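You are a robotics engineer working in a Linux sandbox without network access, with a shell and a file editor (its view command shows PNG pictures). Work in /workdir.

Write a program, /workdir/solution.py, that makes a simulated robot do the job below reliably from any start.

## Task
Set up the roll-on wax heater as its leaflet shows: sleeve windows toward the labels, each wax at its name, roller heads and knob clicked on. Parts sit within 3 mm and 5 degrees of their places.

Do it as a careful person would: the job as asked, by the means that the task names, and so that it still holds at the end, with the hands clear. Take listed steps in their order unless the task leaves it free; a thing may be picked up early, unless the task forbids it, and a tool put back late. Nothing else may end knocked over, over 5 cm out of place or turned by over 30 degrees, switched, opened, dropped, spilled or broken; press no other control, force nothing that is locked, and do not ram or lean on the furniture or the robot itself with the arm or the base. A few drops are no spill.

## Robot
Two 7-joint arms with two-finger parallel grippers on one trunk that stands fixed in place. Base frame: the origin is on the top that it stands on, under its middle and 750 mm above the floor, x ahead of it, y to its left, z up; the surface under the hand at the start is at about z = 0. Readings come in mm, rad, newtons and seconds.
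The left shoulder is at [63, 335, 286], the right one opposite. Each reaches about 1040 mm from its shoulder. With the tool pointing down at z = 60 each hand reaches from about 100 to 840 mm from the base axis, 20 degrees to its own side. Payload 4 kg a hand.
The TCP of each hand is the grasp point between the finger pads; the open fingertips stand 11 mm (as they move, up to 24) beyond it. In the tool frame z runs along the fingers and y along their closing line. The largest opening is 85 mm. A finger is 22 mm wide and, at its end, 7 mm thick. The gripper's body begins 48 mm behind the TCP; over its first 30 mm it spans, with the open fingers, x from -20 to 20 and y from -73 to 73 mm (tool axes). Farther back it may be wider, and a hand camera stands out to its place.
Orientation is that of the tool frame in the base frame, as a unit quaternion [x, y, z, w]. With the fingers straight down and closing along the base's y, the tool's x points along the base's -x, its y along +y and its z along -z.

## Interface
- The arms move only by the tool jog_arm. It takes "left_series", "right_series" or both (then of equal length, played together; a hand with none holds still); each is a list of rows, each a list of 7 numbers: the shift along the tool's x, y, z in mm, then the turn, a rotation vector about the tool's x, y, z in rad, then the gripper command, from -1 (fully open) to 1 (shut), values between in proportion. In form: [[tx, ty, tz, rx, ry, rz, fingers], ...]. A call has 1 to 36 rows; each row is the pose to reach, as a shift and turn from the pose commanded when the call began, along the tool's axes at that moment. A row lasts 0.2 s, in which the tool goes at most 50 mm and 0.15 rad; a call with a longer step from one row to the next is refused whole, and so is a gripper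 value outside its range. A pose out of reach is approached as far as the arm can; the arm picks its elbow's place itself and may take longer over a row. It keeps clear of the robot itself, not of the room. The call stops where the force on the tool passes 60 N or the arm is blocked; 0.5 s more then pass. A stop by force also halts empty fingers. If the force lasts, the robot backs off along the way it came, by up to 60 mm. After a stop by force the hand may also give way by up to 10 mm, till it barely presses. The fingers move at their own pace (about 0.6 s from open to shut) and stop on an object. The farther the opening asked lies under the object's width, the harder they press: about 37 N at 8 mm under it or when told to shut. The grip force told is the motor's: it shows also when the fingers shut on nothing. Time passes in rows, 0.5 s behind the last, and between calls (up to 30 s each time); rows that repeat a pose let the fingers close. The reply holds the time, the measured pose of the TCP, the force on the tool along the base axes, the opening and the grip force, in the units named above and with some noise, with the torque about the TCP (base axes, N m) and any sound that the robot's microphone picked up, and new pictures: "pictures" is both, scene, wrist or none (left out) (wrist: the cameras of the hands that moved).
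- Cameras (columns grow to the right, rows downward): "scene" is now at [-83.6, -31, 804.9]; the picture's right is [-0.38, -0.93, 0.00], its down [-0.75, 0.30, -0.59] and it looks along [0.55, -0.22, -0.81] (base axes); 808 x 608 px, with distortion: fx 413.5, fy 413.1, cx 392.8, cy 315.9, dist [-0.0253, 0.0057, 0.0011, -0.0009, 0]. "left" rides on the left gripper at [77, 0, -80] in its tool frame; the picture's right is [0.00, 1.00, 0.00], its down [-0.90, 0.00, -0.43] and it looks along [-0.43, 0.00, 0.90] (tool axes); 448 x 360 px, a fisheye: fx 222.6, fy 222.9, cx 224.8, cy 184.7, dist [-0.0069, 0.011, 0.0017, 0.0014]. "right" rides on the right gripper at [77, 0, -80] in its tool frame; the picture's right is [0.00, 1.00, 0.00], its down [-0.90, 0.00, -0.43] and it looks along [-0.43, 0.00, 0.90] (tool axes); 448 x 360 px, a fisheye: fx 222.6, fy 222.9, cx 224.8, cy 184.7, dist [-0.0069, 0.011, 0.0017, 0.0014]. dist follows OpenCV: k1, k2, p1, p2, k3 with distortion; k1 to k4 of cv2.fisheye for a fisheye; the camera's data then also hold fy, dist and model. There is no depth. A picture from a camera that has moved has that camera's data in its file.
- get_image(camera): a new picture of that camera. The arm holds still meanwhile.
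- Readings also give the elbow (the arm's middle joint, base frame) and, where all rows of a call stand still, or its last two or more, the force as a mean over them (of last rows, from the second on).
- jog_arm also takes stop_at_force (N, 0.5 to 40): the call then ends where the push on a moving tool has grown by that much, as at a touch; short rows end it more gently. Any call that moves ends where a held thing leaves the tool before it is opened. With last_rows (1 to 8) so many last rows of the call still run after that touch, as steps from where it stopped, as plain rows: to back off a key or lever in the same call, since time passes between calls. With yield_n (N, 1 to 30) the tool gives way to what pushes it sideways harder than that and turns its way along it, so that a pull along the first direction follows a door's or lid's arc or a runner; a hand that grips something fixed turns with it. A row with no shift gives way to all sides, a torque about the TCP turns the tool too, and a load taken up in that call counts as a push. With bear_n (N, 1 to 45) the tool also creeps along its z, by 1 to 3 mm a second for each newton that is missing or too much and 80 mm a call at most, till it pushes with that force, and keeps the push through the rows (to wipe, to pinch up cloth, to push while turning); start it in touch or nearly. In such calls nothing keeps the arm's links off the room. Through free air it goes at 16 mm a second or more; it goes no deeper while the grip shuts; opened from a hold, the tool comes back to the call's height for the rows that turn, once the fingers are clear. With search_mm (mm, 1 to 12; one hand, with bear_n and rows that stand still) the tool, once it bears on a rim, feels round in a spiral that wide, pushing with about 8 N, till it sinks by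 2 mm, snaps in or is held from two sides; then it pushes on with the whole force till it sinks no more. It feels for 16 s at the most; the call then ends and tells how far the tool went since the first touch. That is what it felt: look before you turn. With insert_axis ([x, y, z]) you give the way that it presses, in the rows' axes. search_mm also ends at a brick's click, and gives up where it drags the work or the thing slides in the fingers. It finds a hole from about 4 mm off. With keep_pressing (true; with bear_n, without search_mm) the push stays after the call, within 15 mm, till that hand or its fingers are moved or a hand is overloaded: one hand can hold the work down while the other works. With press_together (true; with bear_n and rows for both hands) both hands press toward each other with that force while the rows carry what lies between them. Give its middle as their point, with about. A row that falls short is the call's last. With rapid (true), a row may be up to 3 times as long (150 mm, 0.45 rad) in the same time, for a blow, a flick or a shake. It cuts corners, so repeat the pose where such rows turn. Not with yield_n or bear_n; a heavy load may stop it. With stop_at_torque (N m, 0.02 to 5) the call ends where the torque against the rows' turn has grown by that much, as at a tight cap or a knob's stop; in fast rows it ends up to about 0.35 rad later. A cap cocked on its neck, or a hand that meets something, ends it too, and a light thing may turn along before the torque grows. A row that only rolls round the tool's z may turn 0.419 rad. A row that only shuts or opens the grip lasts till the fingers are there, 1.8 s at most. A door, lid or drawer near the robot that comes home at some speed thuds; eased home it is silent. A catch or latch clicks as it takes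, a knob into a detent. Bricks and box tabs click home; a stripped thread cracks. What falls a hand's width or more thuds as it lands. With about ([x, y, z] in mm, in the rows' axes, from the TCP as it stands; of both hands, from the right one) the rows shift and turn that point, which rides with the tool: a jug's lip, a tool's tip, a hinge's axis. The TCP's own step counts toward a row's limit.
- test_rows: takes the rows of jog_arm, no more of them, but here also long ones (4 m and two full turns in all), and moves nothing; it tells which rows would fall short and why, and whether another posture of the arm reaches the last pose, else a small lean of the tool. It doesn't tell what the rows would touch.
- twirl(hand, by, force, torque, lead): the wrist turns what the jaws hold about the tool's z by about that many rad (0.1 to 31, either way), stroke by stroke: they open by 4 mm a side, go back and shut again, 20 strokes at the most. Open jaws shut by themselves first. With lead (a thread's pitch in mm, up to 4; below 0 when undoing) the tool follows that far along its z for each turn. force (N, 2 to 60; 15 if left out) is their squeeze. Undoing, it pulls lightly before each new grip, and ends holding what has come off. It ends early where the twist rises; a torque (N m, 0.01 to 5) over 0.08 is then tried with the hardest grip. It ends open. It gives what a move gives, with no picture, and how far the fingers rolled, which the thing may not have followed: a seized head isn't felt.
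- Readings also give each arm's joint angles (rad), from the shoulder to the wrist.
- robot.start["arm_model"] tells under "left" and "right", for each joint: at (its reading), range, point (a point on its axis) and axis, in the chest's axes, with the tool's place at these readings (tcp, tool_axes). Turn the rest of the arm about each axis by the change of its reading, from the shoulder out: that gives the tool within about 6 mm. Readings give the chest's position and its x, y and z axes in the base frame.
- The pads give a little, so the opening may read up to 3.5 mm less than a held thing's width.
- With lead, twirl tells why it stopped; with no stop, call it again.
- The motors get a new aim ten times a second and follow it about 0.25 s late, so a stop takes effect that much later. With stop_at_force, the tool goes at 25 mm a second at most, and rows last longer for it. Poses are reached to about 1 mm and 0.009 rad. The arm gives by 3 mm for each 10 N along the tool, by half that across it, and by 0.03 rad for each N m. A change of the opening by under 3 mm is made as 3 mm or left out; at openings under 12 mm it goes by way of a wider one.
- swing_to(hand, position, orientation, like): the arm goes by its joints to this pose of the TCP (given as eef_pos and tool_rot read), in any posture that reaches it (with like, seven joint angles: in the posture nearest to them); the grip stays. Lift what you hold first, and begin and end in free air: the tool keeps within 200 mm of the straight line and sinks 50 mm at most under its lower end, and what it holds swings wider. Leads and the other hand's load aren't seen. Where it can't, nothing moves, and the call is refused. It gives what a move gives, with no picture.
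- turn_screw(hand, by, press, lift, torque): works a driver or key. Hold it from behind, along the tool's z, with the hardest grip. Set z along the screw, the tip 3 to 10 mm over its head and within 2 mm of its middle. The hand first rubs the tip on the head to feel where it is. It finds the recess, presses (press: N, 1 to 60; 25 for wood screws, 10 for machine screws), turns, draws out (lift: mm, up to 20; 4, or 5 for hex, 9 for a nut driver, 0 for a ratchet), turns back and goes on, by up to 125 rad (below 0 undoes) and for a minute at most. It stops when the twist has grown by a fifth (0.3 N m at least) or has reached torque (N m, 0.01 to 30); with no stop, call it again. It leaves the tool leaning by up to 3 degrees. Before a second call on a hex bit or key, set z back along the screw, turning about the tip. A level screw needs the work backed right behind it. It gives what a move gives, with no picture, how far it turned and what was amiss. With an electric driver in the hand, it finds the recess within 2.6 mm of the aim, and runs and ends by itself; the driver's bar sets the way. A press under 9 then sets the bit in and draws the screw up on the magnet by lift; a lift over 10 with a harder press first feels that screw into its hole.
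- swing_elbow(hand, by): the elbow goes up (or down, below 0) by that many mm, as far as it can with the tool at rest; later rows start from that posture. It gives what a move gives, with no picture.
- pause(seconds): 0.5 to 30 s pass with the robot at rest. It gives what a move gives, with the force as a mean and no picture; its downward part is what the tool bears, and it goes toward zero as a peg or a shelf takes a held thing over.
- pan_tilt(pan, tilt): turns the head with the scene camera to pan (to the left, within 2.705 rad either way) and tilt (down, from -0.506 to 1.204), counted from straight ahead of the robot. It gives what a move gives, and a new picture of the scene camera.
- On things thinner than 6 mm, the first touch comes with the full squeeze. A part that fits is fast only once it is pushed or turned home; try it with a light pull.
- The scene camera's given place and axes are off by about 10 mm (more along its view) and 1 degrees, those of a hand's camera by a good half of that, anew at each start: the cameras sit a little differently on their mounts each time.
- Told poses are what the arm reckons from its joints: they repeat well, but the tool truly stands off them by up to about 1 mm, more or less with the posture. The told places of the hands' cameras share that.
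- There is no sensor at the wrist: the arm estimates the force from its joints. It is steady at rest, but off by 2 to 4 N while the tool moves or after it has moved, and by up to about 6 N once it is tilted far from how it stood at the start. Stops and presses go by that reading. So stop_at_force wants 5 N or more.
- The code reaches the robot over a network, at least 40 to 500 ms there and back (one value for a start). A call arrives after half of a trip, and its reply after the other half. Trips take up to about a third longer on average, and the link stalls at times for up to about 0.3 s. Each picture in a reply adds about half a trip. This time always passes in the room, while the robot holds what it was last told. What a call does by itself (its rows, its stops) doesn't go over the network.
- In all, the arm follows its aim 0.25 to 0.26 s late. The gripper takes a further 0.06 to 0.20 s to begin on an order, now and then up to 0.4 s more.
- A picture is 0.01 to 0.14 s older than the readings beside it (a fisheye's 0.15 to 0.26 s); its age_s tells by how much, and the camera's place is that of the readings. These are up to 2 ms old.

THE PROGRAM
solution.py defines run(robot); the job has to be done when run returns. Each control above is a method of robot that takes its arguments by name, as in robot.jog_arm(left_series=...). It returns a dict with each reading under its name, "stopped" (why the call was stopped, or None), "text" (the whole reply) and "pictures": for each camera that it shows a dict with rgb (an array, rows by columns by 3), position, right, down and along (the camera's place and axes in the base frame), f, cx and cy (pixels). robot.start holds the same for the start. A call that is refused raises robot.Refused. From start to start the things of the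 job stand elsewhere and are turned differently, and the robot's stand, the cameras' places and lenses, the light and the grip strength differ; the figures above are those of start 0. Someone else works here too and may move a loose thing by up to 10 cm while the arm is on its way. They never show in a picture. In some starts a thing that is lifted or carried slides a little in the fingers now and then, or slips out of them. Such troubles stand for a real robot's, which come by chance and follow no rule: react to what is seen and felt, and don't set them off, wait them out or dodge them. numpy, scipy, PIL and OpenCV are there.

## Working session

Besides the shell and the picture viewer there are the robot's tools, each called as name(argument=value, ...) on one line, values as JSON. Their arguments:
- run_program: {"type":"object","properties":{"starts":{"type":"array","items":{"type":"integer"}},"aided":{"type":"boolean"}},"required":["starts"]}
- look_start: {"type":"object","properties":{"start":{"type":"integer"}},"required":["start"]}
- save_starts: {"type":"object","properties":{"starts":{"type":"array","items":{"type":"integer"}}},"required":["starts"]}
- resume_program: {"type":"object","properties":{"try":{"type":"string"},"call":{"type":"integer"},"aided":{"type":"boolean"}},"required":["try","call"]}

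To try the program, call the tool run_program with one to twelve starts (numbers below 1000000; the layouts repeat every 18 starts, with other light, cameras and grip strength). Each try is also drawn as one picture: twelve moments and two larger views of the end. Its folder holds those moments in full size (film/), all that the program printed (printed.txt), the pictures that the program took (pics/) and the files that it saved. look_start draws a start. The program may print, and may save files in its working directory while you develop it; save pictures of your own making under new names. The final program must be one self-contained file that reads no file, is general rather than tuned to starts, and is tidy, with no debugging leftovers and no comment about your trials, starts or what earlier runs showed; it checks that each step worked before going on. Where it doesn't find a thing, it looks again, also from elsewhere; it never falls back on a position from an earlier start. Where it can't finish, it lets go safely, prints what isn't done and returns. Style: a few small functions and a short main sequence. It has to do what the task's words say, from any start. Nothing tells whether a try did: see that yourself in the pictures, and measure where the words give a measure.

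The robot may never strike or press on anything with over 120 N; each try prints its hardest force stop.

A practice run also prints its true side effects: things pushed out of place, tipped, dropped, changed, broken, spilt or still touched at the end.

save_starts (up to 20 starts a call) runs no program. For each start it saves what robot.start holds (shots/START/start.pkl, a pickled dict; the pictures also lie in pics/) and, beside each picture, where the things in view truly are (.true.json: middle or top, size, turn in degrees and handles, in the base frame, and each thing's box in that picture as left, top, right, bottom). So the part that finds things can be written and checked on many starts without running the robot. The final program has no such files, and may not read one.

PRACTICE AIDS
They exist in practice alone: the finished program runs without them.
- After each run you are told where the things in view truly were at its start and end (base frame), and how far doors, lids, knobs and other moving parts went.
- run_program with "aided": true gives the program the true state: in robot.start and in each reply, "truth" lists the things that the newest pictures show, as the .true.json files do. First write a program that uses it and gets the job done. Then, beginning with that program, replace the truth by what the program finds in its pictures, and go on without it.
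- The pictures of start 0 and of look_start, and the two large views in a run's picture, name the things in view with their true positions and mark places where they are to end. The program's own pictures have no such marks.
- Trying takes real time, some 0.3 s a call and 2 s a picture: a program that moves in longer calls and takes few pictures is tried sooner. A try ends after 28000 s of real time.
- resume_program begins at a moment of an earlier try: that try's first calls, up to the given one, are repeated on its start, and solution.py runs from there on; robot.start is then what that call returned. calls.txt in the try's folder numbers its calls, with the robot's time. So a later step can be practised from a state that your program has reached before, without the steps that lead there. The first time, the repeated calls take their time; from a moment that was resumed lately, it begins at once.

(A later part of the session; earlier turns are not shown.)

run_program(starts=[136,137,138,139,140,141,142,143,144,170], aided=false)

```text
start 136: the program ran to its end; ended at 1213 s after 519 calls; force stops 0; side effects: none; picture: runs/035_start136/film.png
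truly, at the start (base frame, mm): heater dock middle [496.0, 281.0, 32.0], turned -135.0 degrees; heating sleeve middle [591.0, 566.0, 52.0], turned -70.0 degrees; honey roll-on cartridge middle [276.0, 63.0, 63.0], turned 1.0 degrees; roller cover middle [550.0, 501.0, 20.0], turned 12.0 degrees; heating sleeve middle [697.0, 541.0, 52.0], turned -135.0 degrees; rose roll-on cartridge middle [81.0, 165.0, 25.0], turned 145.0 degrees; roller cover middle [619.0, 470.0, 20.0], turned -135.0 degrees; heating sleeve middle [838.0, 370.0, 44.0], turned -85.0 degrees; aloe roll-on cartridge middle [210.0, -55.0, 13.0], turned 166.0 degrees; roller cover middle [668.0, 421.0, 20.0], turned -135.0 degrees; roller head middle [349.0, 267.0, 23.0], turned -134.0 degrees; roller head middle [308.0, 159.0, 23.0], turned -135.0 degrees; roller head middle [366.0, 50.0, 20.0], turned 146.0 degrees; heat knob middle [453.0, 422.0, 18.0], turned 104.0 degrees; wax heater leaflet middle [645.0, 151.0, 133.0], turned -138.0 degrees; wax board middle [467.0, 311.0, 4.0], turned -135.0 degrees
truly, at the end (base frame, mm): heater dock middle [497.0, 281.0, 32.0], turned -135.0 degrees; heating sleeve middle [577.0, 350.0, 68.0], turned -135.0 degrees; honey roll-on cartridge middle [577.0, 350.0, 89.0], turned 45.0 degrees; roller cover middle [576.0, 350.0, 161.0], turned 46.0 degrees; heating sleeve middle [517.0, 289.0, 68.0], turned -135.0 degrees; rose roll-on cartridge middle [517.0, 289.0, 89.0], turned 45.0 degrees; roller cover middle [517.0, 289.0, 160.0], turned -135.0 degrees; heating sleeve middle [457.0, 230.0, 68.0], turned -135.0 degrees; aloe roll-on cartridge middle [458.0, 230.0, 89.0], turned -135.0 degrees; roller cover middle [457.0, 230.0, 160.0], turned -135.0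 degrees; roller head middle [517.0, 289.0, 151.0], turned 45.0 degrees; roller head middle [577.0, 350.0, 151.0], turned 45.0 degrees; roller head middle [458.0, 230.0, 150.0], turned 45.0 degrees; heat knob middle [410.0, 188.0, 54.0], turned 91.0 degrees; gel polish bottle middle [552.0, -358.0, 171.0], turned 139.0 degrees; gel polish bottle middle [599.0, -405.0, 171.0], turned 131.0 degrees
The heater is set up.

start 137: the program ran to its end; ended at 1442 s after 547 calls; force stops 0; side effects: none; picture: runs/035_start137/film.png
truly, at the start (base frame, mm): heater dock middle [390.0, -246.0, 32.0], turned -45.0 degrees; heating sleeve middle [79.0, -98.0, 52.0], turned -45.0 degrees; honey roll-on cartridge middle [682.0, -468.0, 63.0], turned 65.0 degrees; roller cover middle [175.0, -216.0, 20.0], turned 46.0 degrees; heating sleeve middle [131.0, -46.0, 52.0], turned -45.0 degrees; rose roll-on cartridge middle [432.0, -552.0, 55.0], turned 100.0 degrees; roller cover middle [199.0, -262.0, 19.0], turned 52.0 degrees; heating sleeve middle [288.0, 53.0, 44.0], turned 40.0 degrees; aloe roll-on cartridge middle [591.0, -455.0, 63.0], turned 92.0 degrees; roller cover middle [300.0, -52.0, 16.0], turned 137.0 degrees; roller head middle [378.0, -424.0, 23.0], turned 66.0 degrees; roller head middle [513.0, -435.0, 23.0], turned -45.0 degrees; roller head middle [562.0, -385.0, 23.0], turned -45.0 degrees; heat knob middle [139.0, -182.0, 18.0], turned -128.0 degrees; wax heater leaflet middle [534.0, -103.0, 133.0], turned -45.0 degrees; wax board middle [361.0, -276.0, 4.0], turned -45.0 degrees
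truly, at the end (base frame, mm): heater dock middle [392.0, -247.0, 32.0], turned -45.0 degrees; heating sleeve middle [443.0, -287.0, 68.0], turned -45.0 degrees; honey roll-on cartridge middle [323.0, -167.0, 89.0], turned -45.0 degrees; roller cover middle [323.0, -166.0, 160.0], turned -45.0 degrees; heating sleeve middle [384.0, -227.0, 68.0], turned -45.0 degrees; rose roll-on cartridge middle [384.0, -227.0, 89.0], turned 135.0 degrees; roller cover middle [384.0, -227.0, 160.0], turned -45.0 degrees; heating sleeve middle [323.0, -167.0, 68.0], turned -45.0 degrees; aloe roll-on cartridge middle [443.0, -287.0, 89.0], turned 135.0 degrees; roller cover middle [443.0, -287.0, 160.0], turned 135.0 degrees; roller head middle [384.0, -227.0, 150.0], turned 135.0 degrees; roller head middle [443.0, -287.0, 150.0], turned -45.0 degrees; roller head middle [323.0, -166.0, 150.0], turned 135.0 degrees; heat knob middle [485.0, -335.0, 54.0], turned -136.0 degrees
rose sleeve: the rose sleeve does not show in its seat as it should
The heater is set up.

start 138: the program ran to its end; ended at 1507 s after 579 calls; force stops 0; side effects: none; picture: runs/035_start138/film.png
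truly, at the start (base frame, mm): heater dock middle [426.0, -211.0, 32.0], turned -45.0 degrees; heating sleeve middle [114.0, -63.0, 52.0], turned -45.0 degrees; honey roll-on cartridge middle [690.0, -446.0, 63.0], turned 111.0 degrees; roller cover middle [229.0, -52.0, 20.0], turned -41.0 degrees; heating sleeve middle [117.0, 45.0, 49.0], turned -19.0 degrees; rose roll-on cartridge middle [502.0, -622.0, 55.0], turned 78.0 degrees; roller cover middle [327.0, -264.0, 20.0], turned 4.0 degrees; heating sleeve middle [268.0, 57.0, 49.0], turned 23.0 degrees; aloe roll-on cartridge middle [426.0, -387.0, 63.0], turned -11.0 degrees; roller cover middle [286.0, -39.0, 20.0], turned -45.0 degrees; roller head middle [491.0, -443.0, 23.0], turned -99.0 degrees; roller head middle [535.0, -386.0, 23.0], turned 144.0 degrees; roller head middle [625.0, -351.0, 23.0], turned -33.0 degrees; heat knob middle [246.0, -182.0, 18.0], turned -66.0 degrees; wax heater leaflet middle [549.0, -75.0, 133.0], turned -43.0 degrees; wax board middle [396.0, -240.0, 4.0], turned -45.0 degrees
truly, at the end (base frame, mm): heater dock middle [427.0, -210.0, 32.0], turned -45.0 degrees; heating sleeve middle [358.0, -131.0, 68.0], turned -45.0 degrees; honey roll-on cartridge middle [358.0, -131.0, 89.0], turned 135.0 degrees; roller cover middle [417.0, -190.0, 160.0], turned 135.0 degrees; heating sleeve middle [479.0, -250.0, 68.0], turned -45.0 degrees; rose roll-on cartridge middle [417.0, -190.0, 89.0], turned 135.0 degrees; roller cover middle [479.0, -251.0, 160.0], turned 135.0 degrees; heating sleeve middle [418.0, -191.0, 68.0], turned -45.0 degrees; aloe roll-on cartridge middle [479.0, -251.0, 89.0], turned -45.0 degrees; roller cover middle [359.0, -131.0, 160.0],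 turned -45.0 degrees; roller head middle [417.0, -190.0, 151.0], turned -45.0 degrees; roller head middle [358.0, -131.0, 150.0], turned -45.0 degrees; roller head middle [479.0, -251.0, 151.0], turned 135.0 degrees; heat knob middle [520.0, -298.0, 54.0], turned -149.0 degrees
honey sleeve: the sleeve slipped out of the fingers
honey sleeve: the sleeve slipped out of the fingers
aloe sleeve: the sleeve slipped out of the fingers
honey cartridge: the honey slipped out of the fingers
honey roller head: the head slipped out of the fingers
honey roller head: the head slipped out of the fingers
aloe roller head: the head is not where it was
The heater is set up.

start 139: the program ran to its end; ended at 1259 s after 485 calls; force stops 0; side effects: none; picture: runs/035_start139/film.png
truly, at the start (base frame, mm): heater dock middle [467.0, -262.0, 32.0], turned -46.0 degrees; heating sleeve middle [162.0, -128.0, 52.0], turned -73.0 degrees; honey roll-on cartridge middle [830.0, -451.0, 13.0], turned 120.0 degrees; roller cover middle [230.0, -185.0, 20.0], turned -46.0 degrees; heating sleeve middle [229.0, -68.0, 52.0], turned 102.0 degrees; rose roll-on cartridge middle [475.0, -585.0, 55.0], turned -52.0 degrees; roller cover middle [424.0, -392.0, 20.0], turned -41.0 degrees; heating sleeve middle [395.0, 99.0, 44.0], turned 105.0 degrees; aloe roll-on cartridge middle [653.0, -488.0, 63.0], turned 4.0 degrees; roller cover middle [318.0, -107.0, 20.0], turned -36.0 degrees; roller head middle [536.0, -501.0, 23.0], turned -46.0 degrees; roller head middle [586.0, -453.0, 23.0], turned -46.0 degrees; roller head middle [636.0, -404.0, 23.0], turned -46.0 degrees; heat knob middle [379.0, -317.0, 18.0], turned -94.0 degrees; wax heater leaflet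 middle [614.0, -138.0, 133.0], turned -48.0 degrees; wax board middle [436.0, -291.0, 4.0], turned -46.0 degrees
truly, at the end (base frame, mm): heater dock middle [468.0, -262.0, 32.0], turned -46.0 degrees; heating sleeve middle [519.0, -303.0, 68.0], turned -46.0 degrees; honey roll-on cartridge middle [401.0, -181.0, 89.0], turned 134.0 degrees; roller cover middle [519.0, -304.0, 160.0], turned -45.0 degrees; heating sleeve middle [400.0, -181.0, 68.0], turned -46.0 degrees; rose roll-on cartridge middle [459.0, -242.0, 89.0], turned -46.0 degrees; roller cover middle [401.0, -180.0, 160.0], turned -46.0 degrees; heating sleeve middle [459.0, -242.0, 68.0], turned -46.0 degrees; aloe roll-on cartridge middle [519.0, -303.0, 89.0], turned -46.0 degrees; roller cover middle [459.0, -242.0, 160.0], turned 134.0 degrees; roller head middle [459.0, -242.0, 150.0], turned -46.0 degrees; roller head middle [401.0, -181.0, 151.0], turned -46.0 degrees; roller head middle [519.0, -304.0, 151.0], turned -46.0 degrees; heat knob middle [560.0, -351.0, 54.0], turned 155.0 degrees
The heater is set up.

start 140: the program ran to its end; ended at 1501 s after 602 calls; force stops 0; side effects: none; picture: runs/035_start140/film.png
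truly, at the start (base frame, mm): heater dock middle [496.0, 282.0, 32.0], turned -135.0 degrees; heating sleeve middle [644.0, 593.0, 52.0], turned -135.0 degrees; honey roll-on cartridge middle [247.0, 10.0, 63.0], turned -65.0 degrees; roller cover middle [621.0, 478.0, 20.0], turned 39.0 degrees; heating sleeve middle [696.0, 541.0, 52.0], turned -135.0 degrees; rose roll-on cartridge middle [157.0, 197.0, 55.0], turned -146.0 degrees; roller cover middle [405.0, 401.0, 19.0], turned 6.0 degrees; heating sleeve middle [880.0, 376.0, 44.0], turned -69.0 degrees; aloe roll-on cartridge middle [187.0, -29.0, 17.0], turned -19.0 degrees; roller cover middle [668.0, 421.0, 20.0], turned -135.0 degrees; roller head middle [356.0, 289.0, 23.0], turned -39.0 degrees; roller head middle [295.0, 140.0, 23.0], turned -40.0 degrees; roller head middle [367.0, 86.0, 23.0], turned 176.0 degrees; heat knob middle [491.0, 463.0, 18.0], turned 149.0 degrees; wax board middle [466.0, 311.0, 4.0], turned -135.0 degrees; wax heater leaflet middle [670.0, 170.0, 133.0], turned -142.0 degrees
truly, at the end (base frame, mm): heater dock middle [496.0, 282.0, 32.0], turned -135.0 degrees; heating sleeve middle [577.0, 351.0, 68.0], turned -135.0 degrees; honey roll-on cartridge middle [577.0, 352.0, 89.0], turned 45.0 degrees; roller cover middle [577.0, 351.0, 160.0], turned 45.0 degrees; heating sleeve middle [456.0, 231.0, 68.0], turned -135.0 degrees; rose roll-on cartridge middle [516.0, 290.0, 89.0], turned -135.0 degrees; roller cover middle [516.0, 290.0, 160.0], turned 44.0 degrees; heating sleeve middle [517.0, 291.0, 68.0], turned -135.0 degrees; aloe roll-on cartridge middle [456.0, 230.0, 89.0], turned 45.0 degrees; roller cover middle [456.0, 230.0, 160.0], turned -136.0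 degrees; roller head middle [456.0, 230.0, 150.0], turned -135.0 degrees; roller head middle [577.0, 352.0, 150.0], turned 45.0 degrees; roller head middle [516.0, 290.0, 150.0], turned 44.0 degrees; heat knob middle [408.0, 189.0, 54.0], turned 50.0 degrees; gel polish bottle middle [552.0, -358.0, 171.0], turned 139.0 degrees; gel polish bottle middle [599.0, -405.0, 171.0], turned 131.0 degrees
rose sleeve: the sleeve slipped out of the fingers
aloe cartridge: the aloe slipped out of the fingers
honey cover: the fingers hold 24 mm, not the cover
The heater is set up.

start 141: the program ran to its end; ended at 1140 s after 475 calls; force stops 0; side effects: none; picture: runs/035_start141/film.png
truly, at the start (base frame, mm): heater dock middle [461.0, -246.0, 32.0], turned -45.0 degrees; heating sleeve middle [136.0, -154.0, 49.0], turned 54.0 degrees; honey roll-on cartridge middle [436.0, -384.0, 63.0], turned 76.0 degrees; roller cover middle [354.0, -357.0, 18.0], turned -152.0 degrees; heating sleeve middle [173.0, -38.0, 52.0], turned -164.0 degrees; rose roll-on cartridge middle [476.0, -590.0, 55.0], turned -114.0 degrees; roller cover middle [229.0, -157.0, 20.0], turned -73.0 degrees; heating sleeve middle [296.0, 52.0, 47.0], turned 106.0 degrees; aloe roll-on cartridge middle [716.0, -526.0, 63.0], turned -18.0 degrees; roller cover middle [353.0, -73.0, 20.0], turned -155.0 degrees; roller head middle [534.0, -484.0, 23.0], turned -45.0 degrees; roller head middle [571.0, -429.0, 23.0], turned 30.0 degrees; roller head middle [689.0, -409.0, 23.0], turned 48.0 degrees; heat knob middle [251.0, -248.0, 15.0], turned -166.0 degrees; wax heater leaflet middle [604.0, -103.0, 133.0], turned -45.0 degrees; practice nail stick middle [776.0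, 98.0, 4.0], turned -125.0 degrees
truly, at the end (base frame, mm): heater dock middle [462.0, -246.0, 32.0], turned -45.0 degrees; heating sleeve middle [514.0, -286.0, 68.0], turned -44.0 degrees; honey roll-on cartridge middle [393.0, -166.0, 89.0], turned 135.0 degrees; roller cover middle [393.0, -166.0, 160.0], turned -45.0 degrees; heating sleeve middle [393.0, -166.0, 68.0], turned -45.0 degrees; rose roll-on cartridge middle [453.0, -226.0, 89.0], turned -45.0 degrees; roller cover middle [453.0, -226.0, 160.0], turned -45.0 degrees; heating sleeve middle [453.0, -226.0, 68.0], turned -45.0 degrees; aloe roll-on cartridge middle [514.0, -286.0, 89.0], turned -44.0 degrees; roller cover middle [514.0, -287.0, 160.0], turned 135.0 degrees; roller head middle [453.0, -226.0, 150.0], turned -45.0 degrees; roller head middle [514.0, -286.0, 150.0], turned 135.0 degrees; roller head middle [393.0, -166.0, 151.0], turned -45.0 degrees; heat knob middle [556.0, -334.0, 54.0], turned 126.0 degrees
The heater is set up.

start 142: the program ran to its end; ended at 1397 s after 569 calls; force stops 0; side effects: none; picture: runs/035_start142/film.png
truly, at the start (base frame, mm): heater dock middle [508.0, -289.0, 32.0], turned 140.0 degrees; heating sleeve middle [193.0, -151.0, 52.0], turned 153.0 degrees; honey roll-on cartridge middle [755.0, -373.0, 15.0], turned -11.0 degrees; roller cover middle [258.0, -209.0, 20.0], turned -45.0 degrees; heating sleeve middle [237.0, -81.0, 52.0], turned -45.0 degrees; rose roll-on cartridge middle [519.0, -598.0, 55.0], turned -103.0 degrees; roller cover middle [392.0, -341.0, 20.0], turned 77.0 degrees; heating sleeve middle [350.0, 119.0, 44.0], turned 27.0 degrees; aloe roll-on cartridge middle [798.0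, -514.0, 63.0], turned 34.0 degrees; roller cover middle [375.0, -100.0, 20.0], turned -163.0 degrees; roller head middle [537.0, -491.0, 23.0], turned -138.0 degrees; roller head middle [634.0, -498.0, 23.0], turned -137.0 degrees; roller head middle [668.0, -421.0, 23.0], turned -45.0 degrees; heat knob middle [315.0, -238.0, 18.0], turned -118.0 degrees; wax board middle [467.0, -311.0, 4.0], turned -45.0 degrees; wax heater leaflet middle [640.0, -138.0, 133.0], turned -45.0 degrees
truly, at the end (base frame, mm): heater dock middle [509.0, -290.0, 32.0], turned 140.0 degrees; heating sleeve middle [455.0, -254.0, 68.0], turned 140.0 degrees; honey roll-on cartridge middle [584.0, -363.0, 89.0], turned -40.0 degrees; roller cover middle [454.0, -254.0, 160.0], turned 140.0 degrees; heating sleeve middle [585.0, -364.0, 68.0], turned 140.0 degrees; rose roll-on cartridge middle [521.0, -309.0, 89.0], turned -40.0 degrees; roller cover middle [585.0, -363.0, 160.0], turned 141.0 degrees; heating sleeve middle [520.0, -309.0, 68.0], turned 140.0 degrees; aloe roll-on cartridge middle [454.0, -254.0, 89.0], turned -40.0 degrees; roller cover middle [521.0, -309.0, 160.0], turned 140.0 degrees; roller head middle [584.0, -363.0, 150.0], turned -40.0 degrees; roller head middle [521.0, -309.0, 151.0], turned 140.0 degrees; roller head middle [454.0, -254.0, 150.0], turned -40.0 degrees; heat knob middle [408.0, -211.0, 54.0], turned -21.0 degrees
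rose sleeve: the sleeve slipped out of the fingers
honey cartridge: the honey slipped out of the fingers
aloe cartridge: the aloe slipped out of the fingers
The heater is set up.

start 143: the program ran to its end; ended at 1264 s after 499 calls; force stops 0; side effects: none; picture: runs/035_start143/film.png
truly, at the start (base frame, mm): heater dock middle [496.0, -281.0, 32.0], turned -45.0 degrees; heating sleeve middle [249.0, -144.0, 52.0], turned 135.0 degrees; honey roll-on cartridge middle [738.0, -456.0, 63.0], turned 140.0 degrees; roller cover middle [272.0, -75.0, 20.0], turned 63.0 degrees; heating sleeve middle [190.0, -21.0, 49.0], turned 122.0 degrees; rose roll-on cartridge middle [459.0, -677.0, 55.0], turned 93.0 degrees; roller cover middle [371.0, -336.0, 20.0], turned -148.0 degrees; heating sleeve middle [437.0, 91.0, 44.0], turned -118.0 degrees; aloe roll-on cartridge middle [729.0, -534.0, 63.0], turned -148.0 degrees; roller cover middle [357.0, -110.0, 20.0], turned -45.0 degrees; roller head middle [530.0, -489.0, 23.0], turned -142.0 degrees; roller head middle [619.0, -470.0, 23.0], turned -45.0 degrees; roller head middle [668.0, -421.0, 23.0], turned -45.0 degrees; heat knob middle [336.0, -265.0, 18.0], turned -45.0 degrees; wax board middle [467.0, -311.0, 4.0], turned -45.0 degrees; wax heater leaflet middle [679.0, -185.0, 133.0], turned -43.0 degrees
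truly, at the end (base frame, mm): heater dock middle [497.0, -282.0, 32.0], turned -45.0 degrees; heating sleeve middle [548.0, -322.0, 68.0], turned -45.0 degrees; honey roll-on cartridge middle [428.0, -201.0, 89.0], turned 135.0 degrees; roller cover middle [488.0, -261.0, 160.0], turned -45.0 degrees; heating sleeve middle [488.0, -261.0, 68.0], turned -45.0 degrees; rose roll-on cartridge middle [487.0, -261.0, 89.0], turned -45.0 degrees; roller cover middle [548.0, -322.0, 160.0], turned 135.0 degrees; heating sleeve middle [428.0, -201.0, 68.0], turned -45.0 degrees; aloe roll-on cartridge middle [548.0, -322.0, 89.0], turned 135.0 degrees; roller cover middle [428.0, -202.0, 160.0], turned 135.0 degrees; roller head middle [428.0, -201.0, 151.0], turned 135.0 degrees; roller head middle [487.0, -261.0, 150.0], turned -45.0 degrees; roller head middle [548.0, -322.0, 150.0], turned -45.0 degrees; heat knob middle [590.0, -370.0, 54.0], turned 148.0 degrees
rose cartridge: the rose slipped out of the fingers
aloe cartridge: the aloe slipped out of the fingers
The heater is set up.

start 144: the program ran to its end; ended at 1345 s after 532 calls; force stops 0; side effects: none; picture: runs/035_start144/film.png
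truly, at the start (base frame, mm): heater dock middle [496.0, -281.0, 32.0], turned -45.0 degrees; heating sleeve middle [187.0, -156.0, 52.0], turned 122.0 degrees; honey roll-on cartridge middle [505.0, -488.0, 63.0], turned -19.0 degrees; roller cover middle [325.0, -254.0, 20.0], turned 103.0 degrees; heating sleeve middle [237.0, -81.0, 52.0], turned -45.0 degrees; rose roll-on cartridge middle [760.0, -655.0, 13.0], turned -91.0 degrees; roller cover middle [272.0, -185.0, 20.0], turned -62.0 degrees; heating sleeve middle [269.0, 6.0, 52.0], turned -165.0 degrees; aloe roll-on cartridge middle [368.0, -451.0, 13.0], turned -84.0 degrees; roller cover middle [347.0, -131.0, 20.0], turned -16.0 degrees; roller head middle [562.0, -540.0, 23.0], turned -55.0 degrees; roller head middle [642.0, -492.0, 23.0], turned -63.0 degrees; roller head middle [689.0, -437.0, 23.0], turned -79.0 degrees; heat knob middle [392.0, -288.0, 18.0], turned 68.0 degrees; wax heater leaflet middle [571.0, -106.0, 133.0], turned -46.0 degrees; wax board middle [467.0, -311.0, 4.0], turned -45.0 degrees
truly, at the end (base frame, mm): heater dock middle [498.0, -281.0, 32.0], turned -45.0 degrees; heating sleeve middle [549.0, -321.0, 68.0], turned -45.0 degrees; honey roll-on cartridge middle [429.0, -202.0, 89.0], turned -45.0 degrees; roller cover middle [549.0, -321.0, 160.0], turned 135.0 degrees; heating sleeve middle [490.0, -262.0, 68.0], turned -45.0 degrees; rose roll-on cartridge middle [489.0, -262.0, 89.0], turned -45.0 degrees; roller cover middle [489.0, -262.0, 160.0], turned -46.0 degrees; heating sleeve middle [429.0, -202.0, 68.0], turned -45.0 degrees; aloe roll-on cartridge middle [549.0, -321.0, 89.0], turned 135.0 degrees; roller cover middle [430.0, -202.0,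 160.0], turned 135.0 degrees; roller head middle [429.0, -202.0, 150.0], turned -45.0 degrees; roller head middle [489.0, -262.0, 150.0], turned -45.0 degrees; roller head middle [549.0, -321.0, 150.0], turned -46.0 degrees; heat knob middle [591.0, -369.0, 54.0], turned -60.0 degrees
The heater is set up.

start 170: the program ran to its end; ended at 1694 s after 674 calls; force stops 0; side effects: none; picture: runs/035_start170/film.png
truly, at the start (base frame, mm): heater dock middle [355.0, -281.0, 32.0], turned -45.0 degrees; heating sleeve middle [-5.0, -229.0, 44.0], turned 10.0 degrees; honey roll-on cartridge middle [684.0, -587.0, 25.0], turned -62.0 degrees; roller cover middle [249.0, -337.0, 20.0], turned 18.0 degrees; heating sleeve middle [58.0, -103.0, 52.0], turned 72.0 degrees; rose roll-on cartridge middle [401.0, -637.0, 25.0], turned -149.0 degrees; roller cover middle [173.0, -124.0, 20.0], turned 90.0 degrees; heating sleeve middle [105.0, 22.0, 51.0], turned 77.0 degrees; aloe roll-on cartridge middle [281.0, -504.0, 13.0], turned 106.0 degrees; roller cover middle [260.0, -107.0, 20.0], turned -135.0 degrees; roller head middle [428.0, -520.0, 23.0], turned -45.0 degrees; roller head middle [477.0, -470.0, 23.0], turned -45.0 degrees; roller head middle [527.0, -421.0, 23.0], turned -45.0 degrees; heat knob middle [183.0, -298.0, 18.0], turned -111.0 degrees; wax heater leaflet middle [502.0, -149.0, 133.0], turned -44.0 degrees; practice nail stick middle [670.0, 62.0, 4.0], turned -125.0 degrees
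truly, at the end (base frame, mm): heater dock middle [356.0, -281.0, 32.0], turned -45.0 degrees; heating sleeve middle [409.0, -321.0, 68.0], turned -45.0 degrees; honey roll-on cartridge middle [288.0, -200.0, 89.0], turned 135.0 degrees; roller cover middle [409.0, -320.0, 160.0], turned -45.0 degrees; heating sleeve middle [288.0, -201.0, 68.0], turned -45.0 degrees; rose roll-on cartridge middle [347.0, -261.0, 89.0], turned -45.0 degrees; roller cover middle [288.0, -200.0, 160.0], turned -44.0 degrees; heating sleeve middle [347.0, -261.0, 68.0], turned -45.0 degrees; aloe roll-on cartridge middle [409.0, -321.0, 89.0], turned -45.0 degrees; roller cover middle [347.0, -261.0, 160.0], turned 136.0 degrees; roller head middle [347.0, -261.0, 151.0], turned -45.0 degrees; roller head middle [288.0, -200.0, 151.0], turned 135.0 degrees; roller head middle [409.0, -321.0, 150.0], turned 135.0 degrees; heat knob middle [450.0, -368.0, 54.0], turned -127.0 degrees
honey cartridge: the honey is not where it was
aloe cartridge: the aloe slipped out of the fingers
aloe cartridge: the aloe slipped out of the fingers
rose roller head: the head slipped out of the fingers
The heater is set up.
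```

```bash
cd /workdir && cat dev/measure.py; head -2 tmp/end_030.txt; ls runs/035_start170
```

```text
# rows: start | dock x y yaw | knob x y z | then 12 parts: kind x y z yaw
import sys,numpy as np
H={'s':68,'ho':89,'ro':89,'al':89,'h':150.5,'c':160}; P={'ho':-105,'ro':-20,'al':65}
for line in open(sys.argv[1]):
    name,dock,knob,*parts=[p.split() for p in line.split('|')]
    x,y,a=map(float,dock); R=np.array([[np.cos(np.radians(a)),np.sin(np.radians(a))],[-np.sin(np.radians(a)),np.cos(np.radians(a))]])
    k=np.array(knob,float); worst=np.hypot(np.linalg.norm(R@(k[:2]-(x,y))-(128,4)),k[2]-53.5); turn=0; seen=set()
    for kind,*v in parts:
        px,py,pz,pa=map(float,v); q=R@(px-x,py-y); slot=P.get(kind) or min(P.values(),key=lambda s:abs(s-q[0]))
        seen.add((H[kind],slot)); per=360 if kind=='s' else 180
        worst=max(worst,np.linalg.norm([q[0]-slot,q[1]-8,pz-H[kind]])); turn=max(turn,abs((pa-a+per/2)%per-per/2))
    print(name[0],'places filled',len(seen)+1,'worst %.1f mm, %.0f deg'%(worst,turn))
118|497 282 -135|409 188 54|s 577 350 68 -135|ho 577 350 89 45|c 577 349 160 45|s 516 290 68 -135|ro 516 290 89 -135|c 456 230 160 -135|s 457 230 68 -135|al 456 230 89 -135|c 516 289 160 -135|h 456 230 150 45|h 577 350 151 45|h 516 290 150 -135
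119|391 -246 -45|485 -334 54|s 443 -287 68 -45|ho 324 -167 89 -45|c 443 -287 160 134|s 383 -227 68 -45|ro 383 -227 89 135|c 383 -227 160 -45|s 324 -167 68 -45|al 443 -287 89 134|c 324 -167 160 134|h 443 -287 150 134|h 383 -227 150 -45|h 324 -167 150 135
calls.txt
film
film.png
pics
printed.txt
solution.py
```

View /workdir/runs/035_start170/film.png

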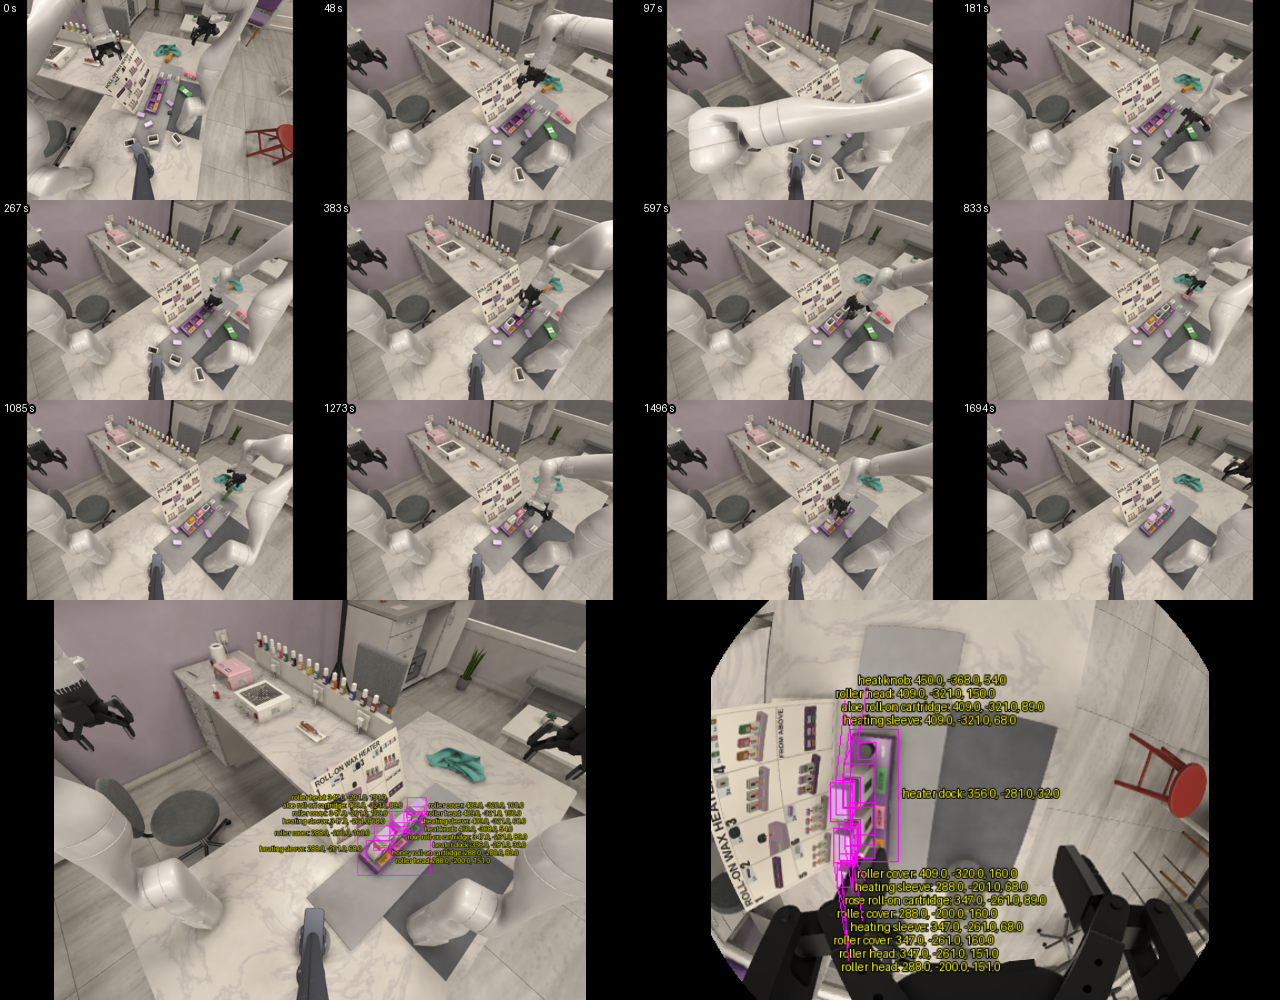

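```bash
cd /workdir && cat > tmp/end_035.txt <<'EOF'
136|497 281 -135|410 188 54|s 577 350 68 -135|ho 577 350 89 45|c 576 350 161 46|s 517 289 68 -135|ro 517 289 89 45|c 517 289 160 -135|s 457 230 68 -135|al 458 230 89 -135|c 457 230 160 -135|h 517 289 151 45|h 577 350 151 45|h 458 230 150 45
137|392 -247 -45|485 -335 54|s 443 -287 68 -45|ho 323 -167 89 -45|c 323 -166 160 -45|s 384 -227 68 -45|ro 384 -227 89 135|c 384 -227 160 -45|s 323 -167 68 -45|al 443 -287 89 135|c 443 -287 160 135|h 384 -227 150 135|h 443 -287 150 -45|h 323 -166 150 135
138|427 -210 -45|520 -298 54|s 358 -131 68 -45|ho 358 -131 89 135|c 417 -190 160 135|s 479 -250 68 -45|ro 417 -190 89 135|c 479 -251 160 135|s 418 -191 68 -45|al 479 -251 89 -45|c 359 -131 160 -45|h 417 -190 151 -45|h 358 -131 150 -45|h 479 -251 151 135
139|468 -262 -46|560 -351 54|s 519 -303 68 -46|ho 401 -181 89 134|c 519 -304 160 -45|s 400 -181 68 -46|ro 459 -242 89 -46|c 401 -180 160 -46|s 459 -242 68 -46|al 519 -303 89 -46|c 459 -242 160 134|h 459 -242 150 -46|h 401 -181 151 -46|h 519 -304 151 -46
140|496 282 -135|408 189 54|s 577 351 68 -135|ho 577 352 89 45|c 577 351 160 45|s 456 231 68 -135|ro 516 290 89 -135|c 516 290 160 44|s 517 291 68 -135|al 456 230 89 45|c 456 230 160 -136|h 456 230 150 -135|h 577 352 150 45|h 516 290 150 44
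141|462 -246 -45|556 -334 54|s 514 -286 68 -44|ho 393 -166 89 135|c 393 -166 160 -45|s 393 -166 68 -45|ro 453 -226 89 -45|c 453 -226 160 -45|s 453 -226 68 -45|al 514 -286 89 -44|c 514 -287 160 135|h 453 -226 150 -45|h 514 -286 150 135|h 393 -166 151 -45
142|509 -290 140|408 -211 54|s 455 -254 68 140|ho 584 -363 89 -40|c 454 -254 160 140|s 585 -364 68 140|ro 521 -309 89 -40|c 585 -363 160 141|s 520 -309 68 140|al 454 -254 89 -40|c 521 -309 160 140|h 584 -363 150 -40|h 521 -309 151 140|h 454 -254 150 -40
143|497 -282 -45|590 -370 54|s 548 -322 68 -45|ho 428 -201 89 135|c 488 -261 160 -45|s 488 -261 68 -45|ro 487 -261 89 -45|c 548 -322 160 135|s 428 -201 68 -45|al 548 -322 89 135|c 428 -202 160 135|h 428 -201 151 135|h 487 -261 150 -45|h 548 -322 150 -45
144|498 -281 -45|591 -369 54|s 549 -321 68 -45|ho 429 -202 89 -45|c 549 -321 160 135|s 490 -262 68 -45|ro 489 -262 89 -45|c 489 -262 160 -46|s 429 -202 68 -45|al 549 -321 89 135|c 430 -202 160 135|h 429 -202 150 -45|h 489 -262 150 -45|h 549 -321 150 -46
170|356 -281 -45|450 -368 54|s 409 -321 68 -45|ho 288 -200 89 135|c 409 -320 160 -45|s 288 -201 68 -45|ro 347 -261 89 -45|c 288 -200 160 -44|s 347 -261 68 -45|al 409 -321 89 -45|c 347 -261 160 136|h 347 -261 151 -45|h 288 -200 151 135|h 409 -321 150 135
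EOF
python3 dev/measure.py tmp/end_035.txt; cmp solution.py tmp/solution_035.py && echo same
```

```text
136 places filled 13 worst 1.5 mm, 1 deg
137 places filled 13 worst 1.3 mm, 0 deg
138 places filled 13 worst 1.6 mm, 0 deg
139 places filled 13 worst 1.0 mm, 1 deg
140 places filled 13 worst 1.9 mm, 1 deg
141 places filled 13 worst 0.9 mm, 1 deg
142 places filled 13 worst 1.9 mm, 1 deg
143 places filled 13 worst 2.0 mm, 0 deg
144 places filled 13 worst 1.1 mm, 1 deg
170 places filled 13 worst 1.9 mm, 1 deg
same
```

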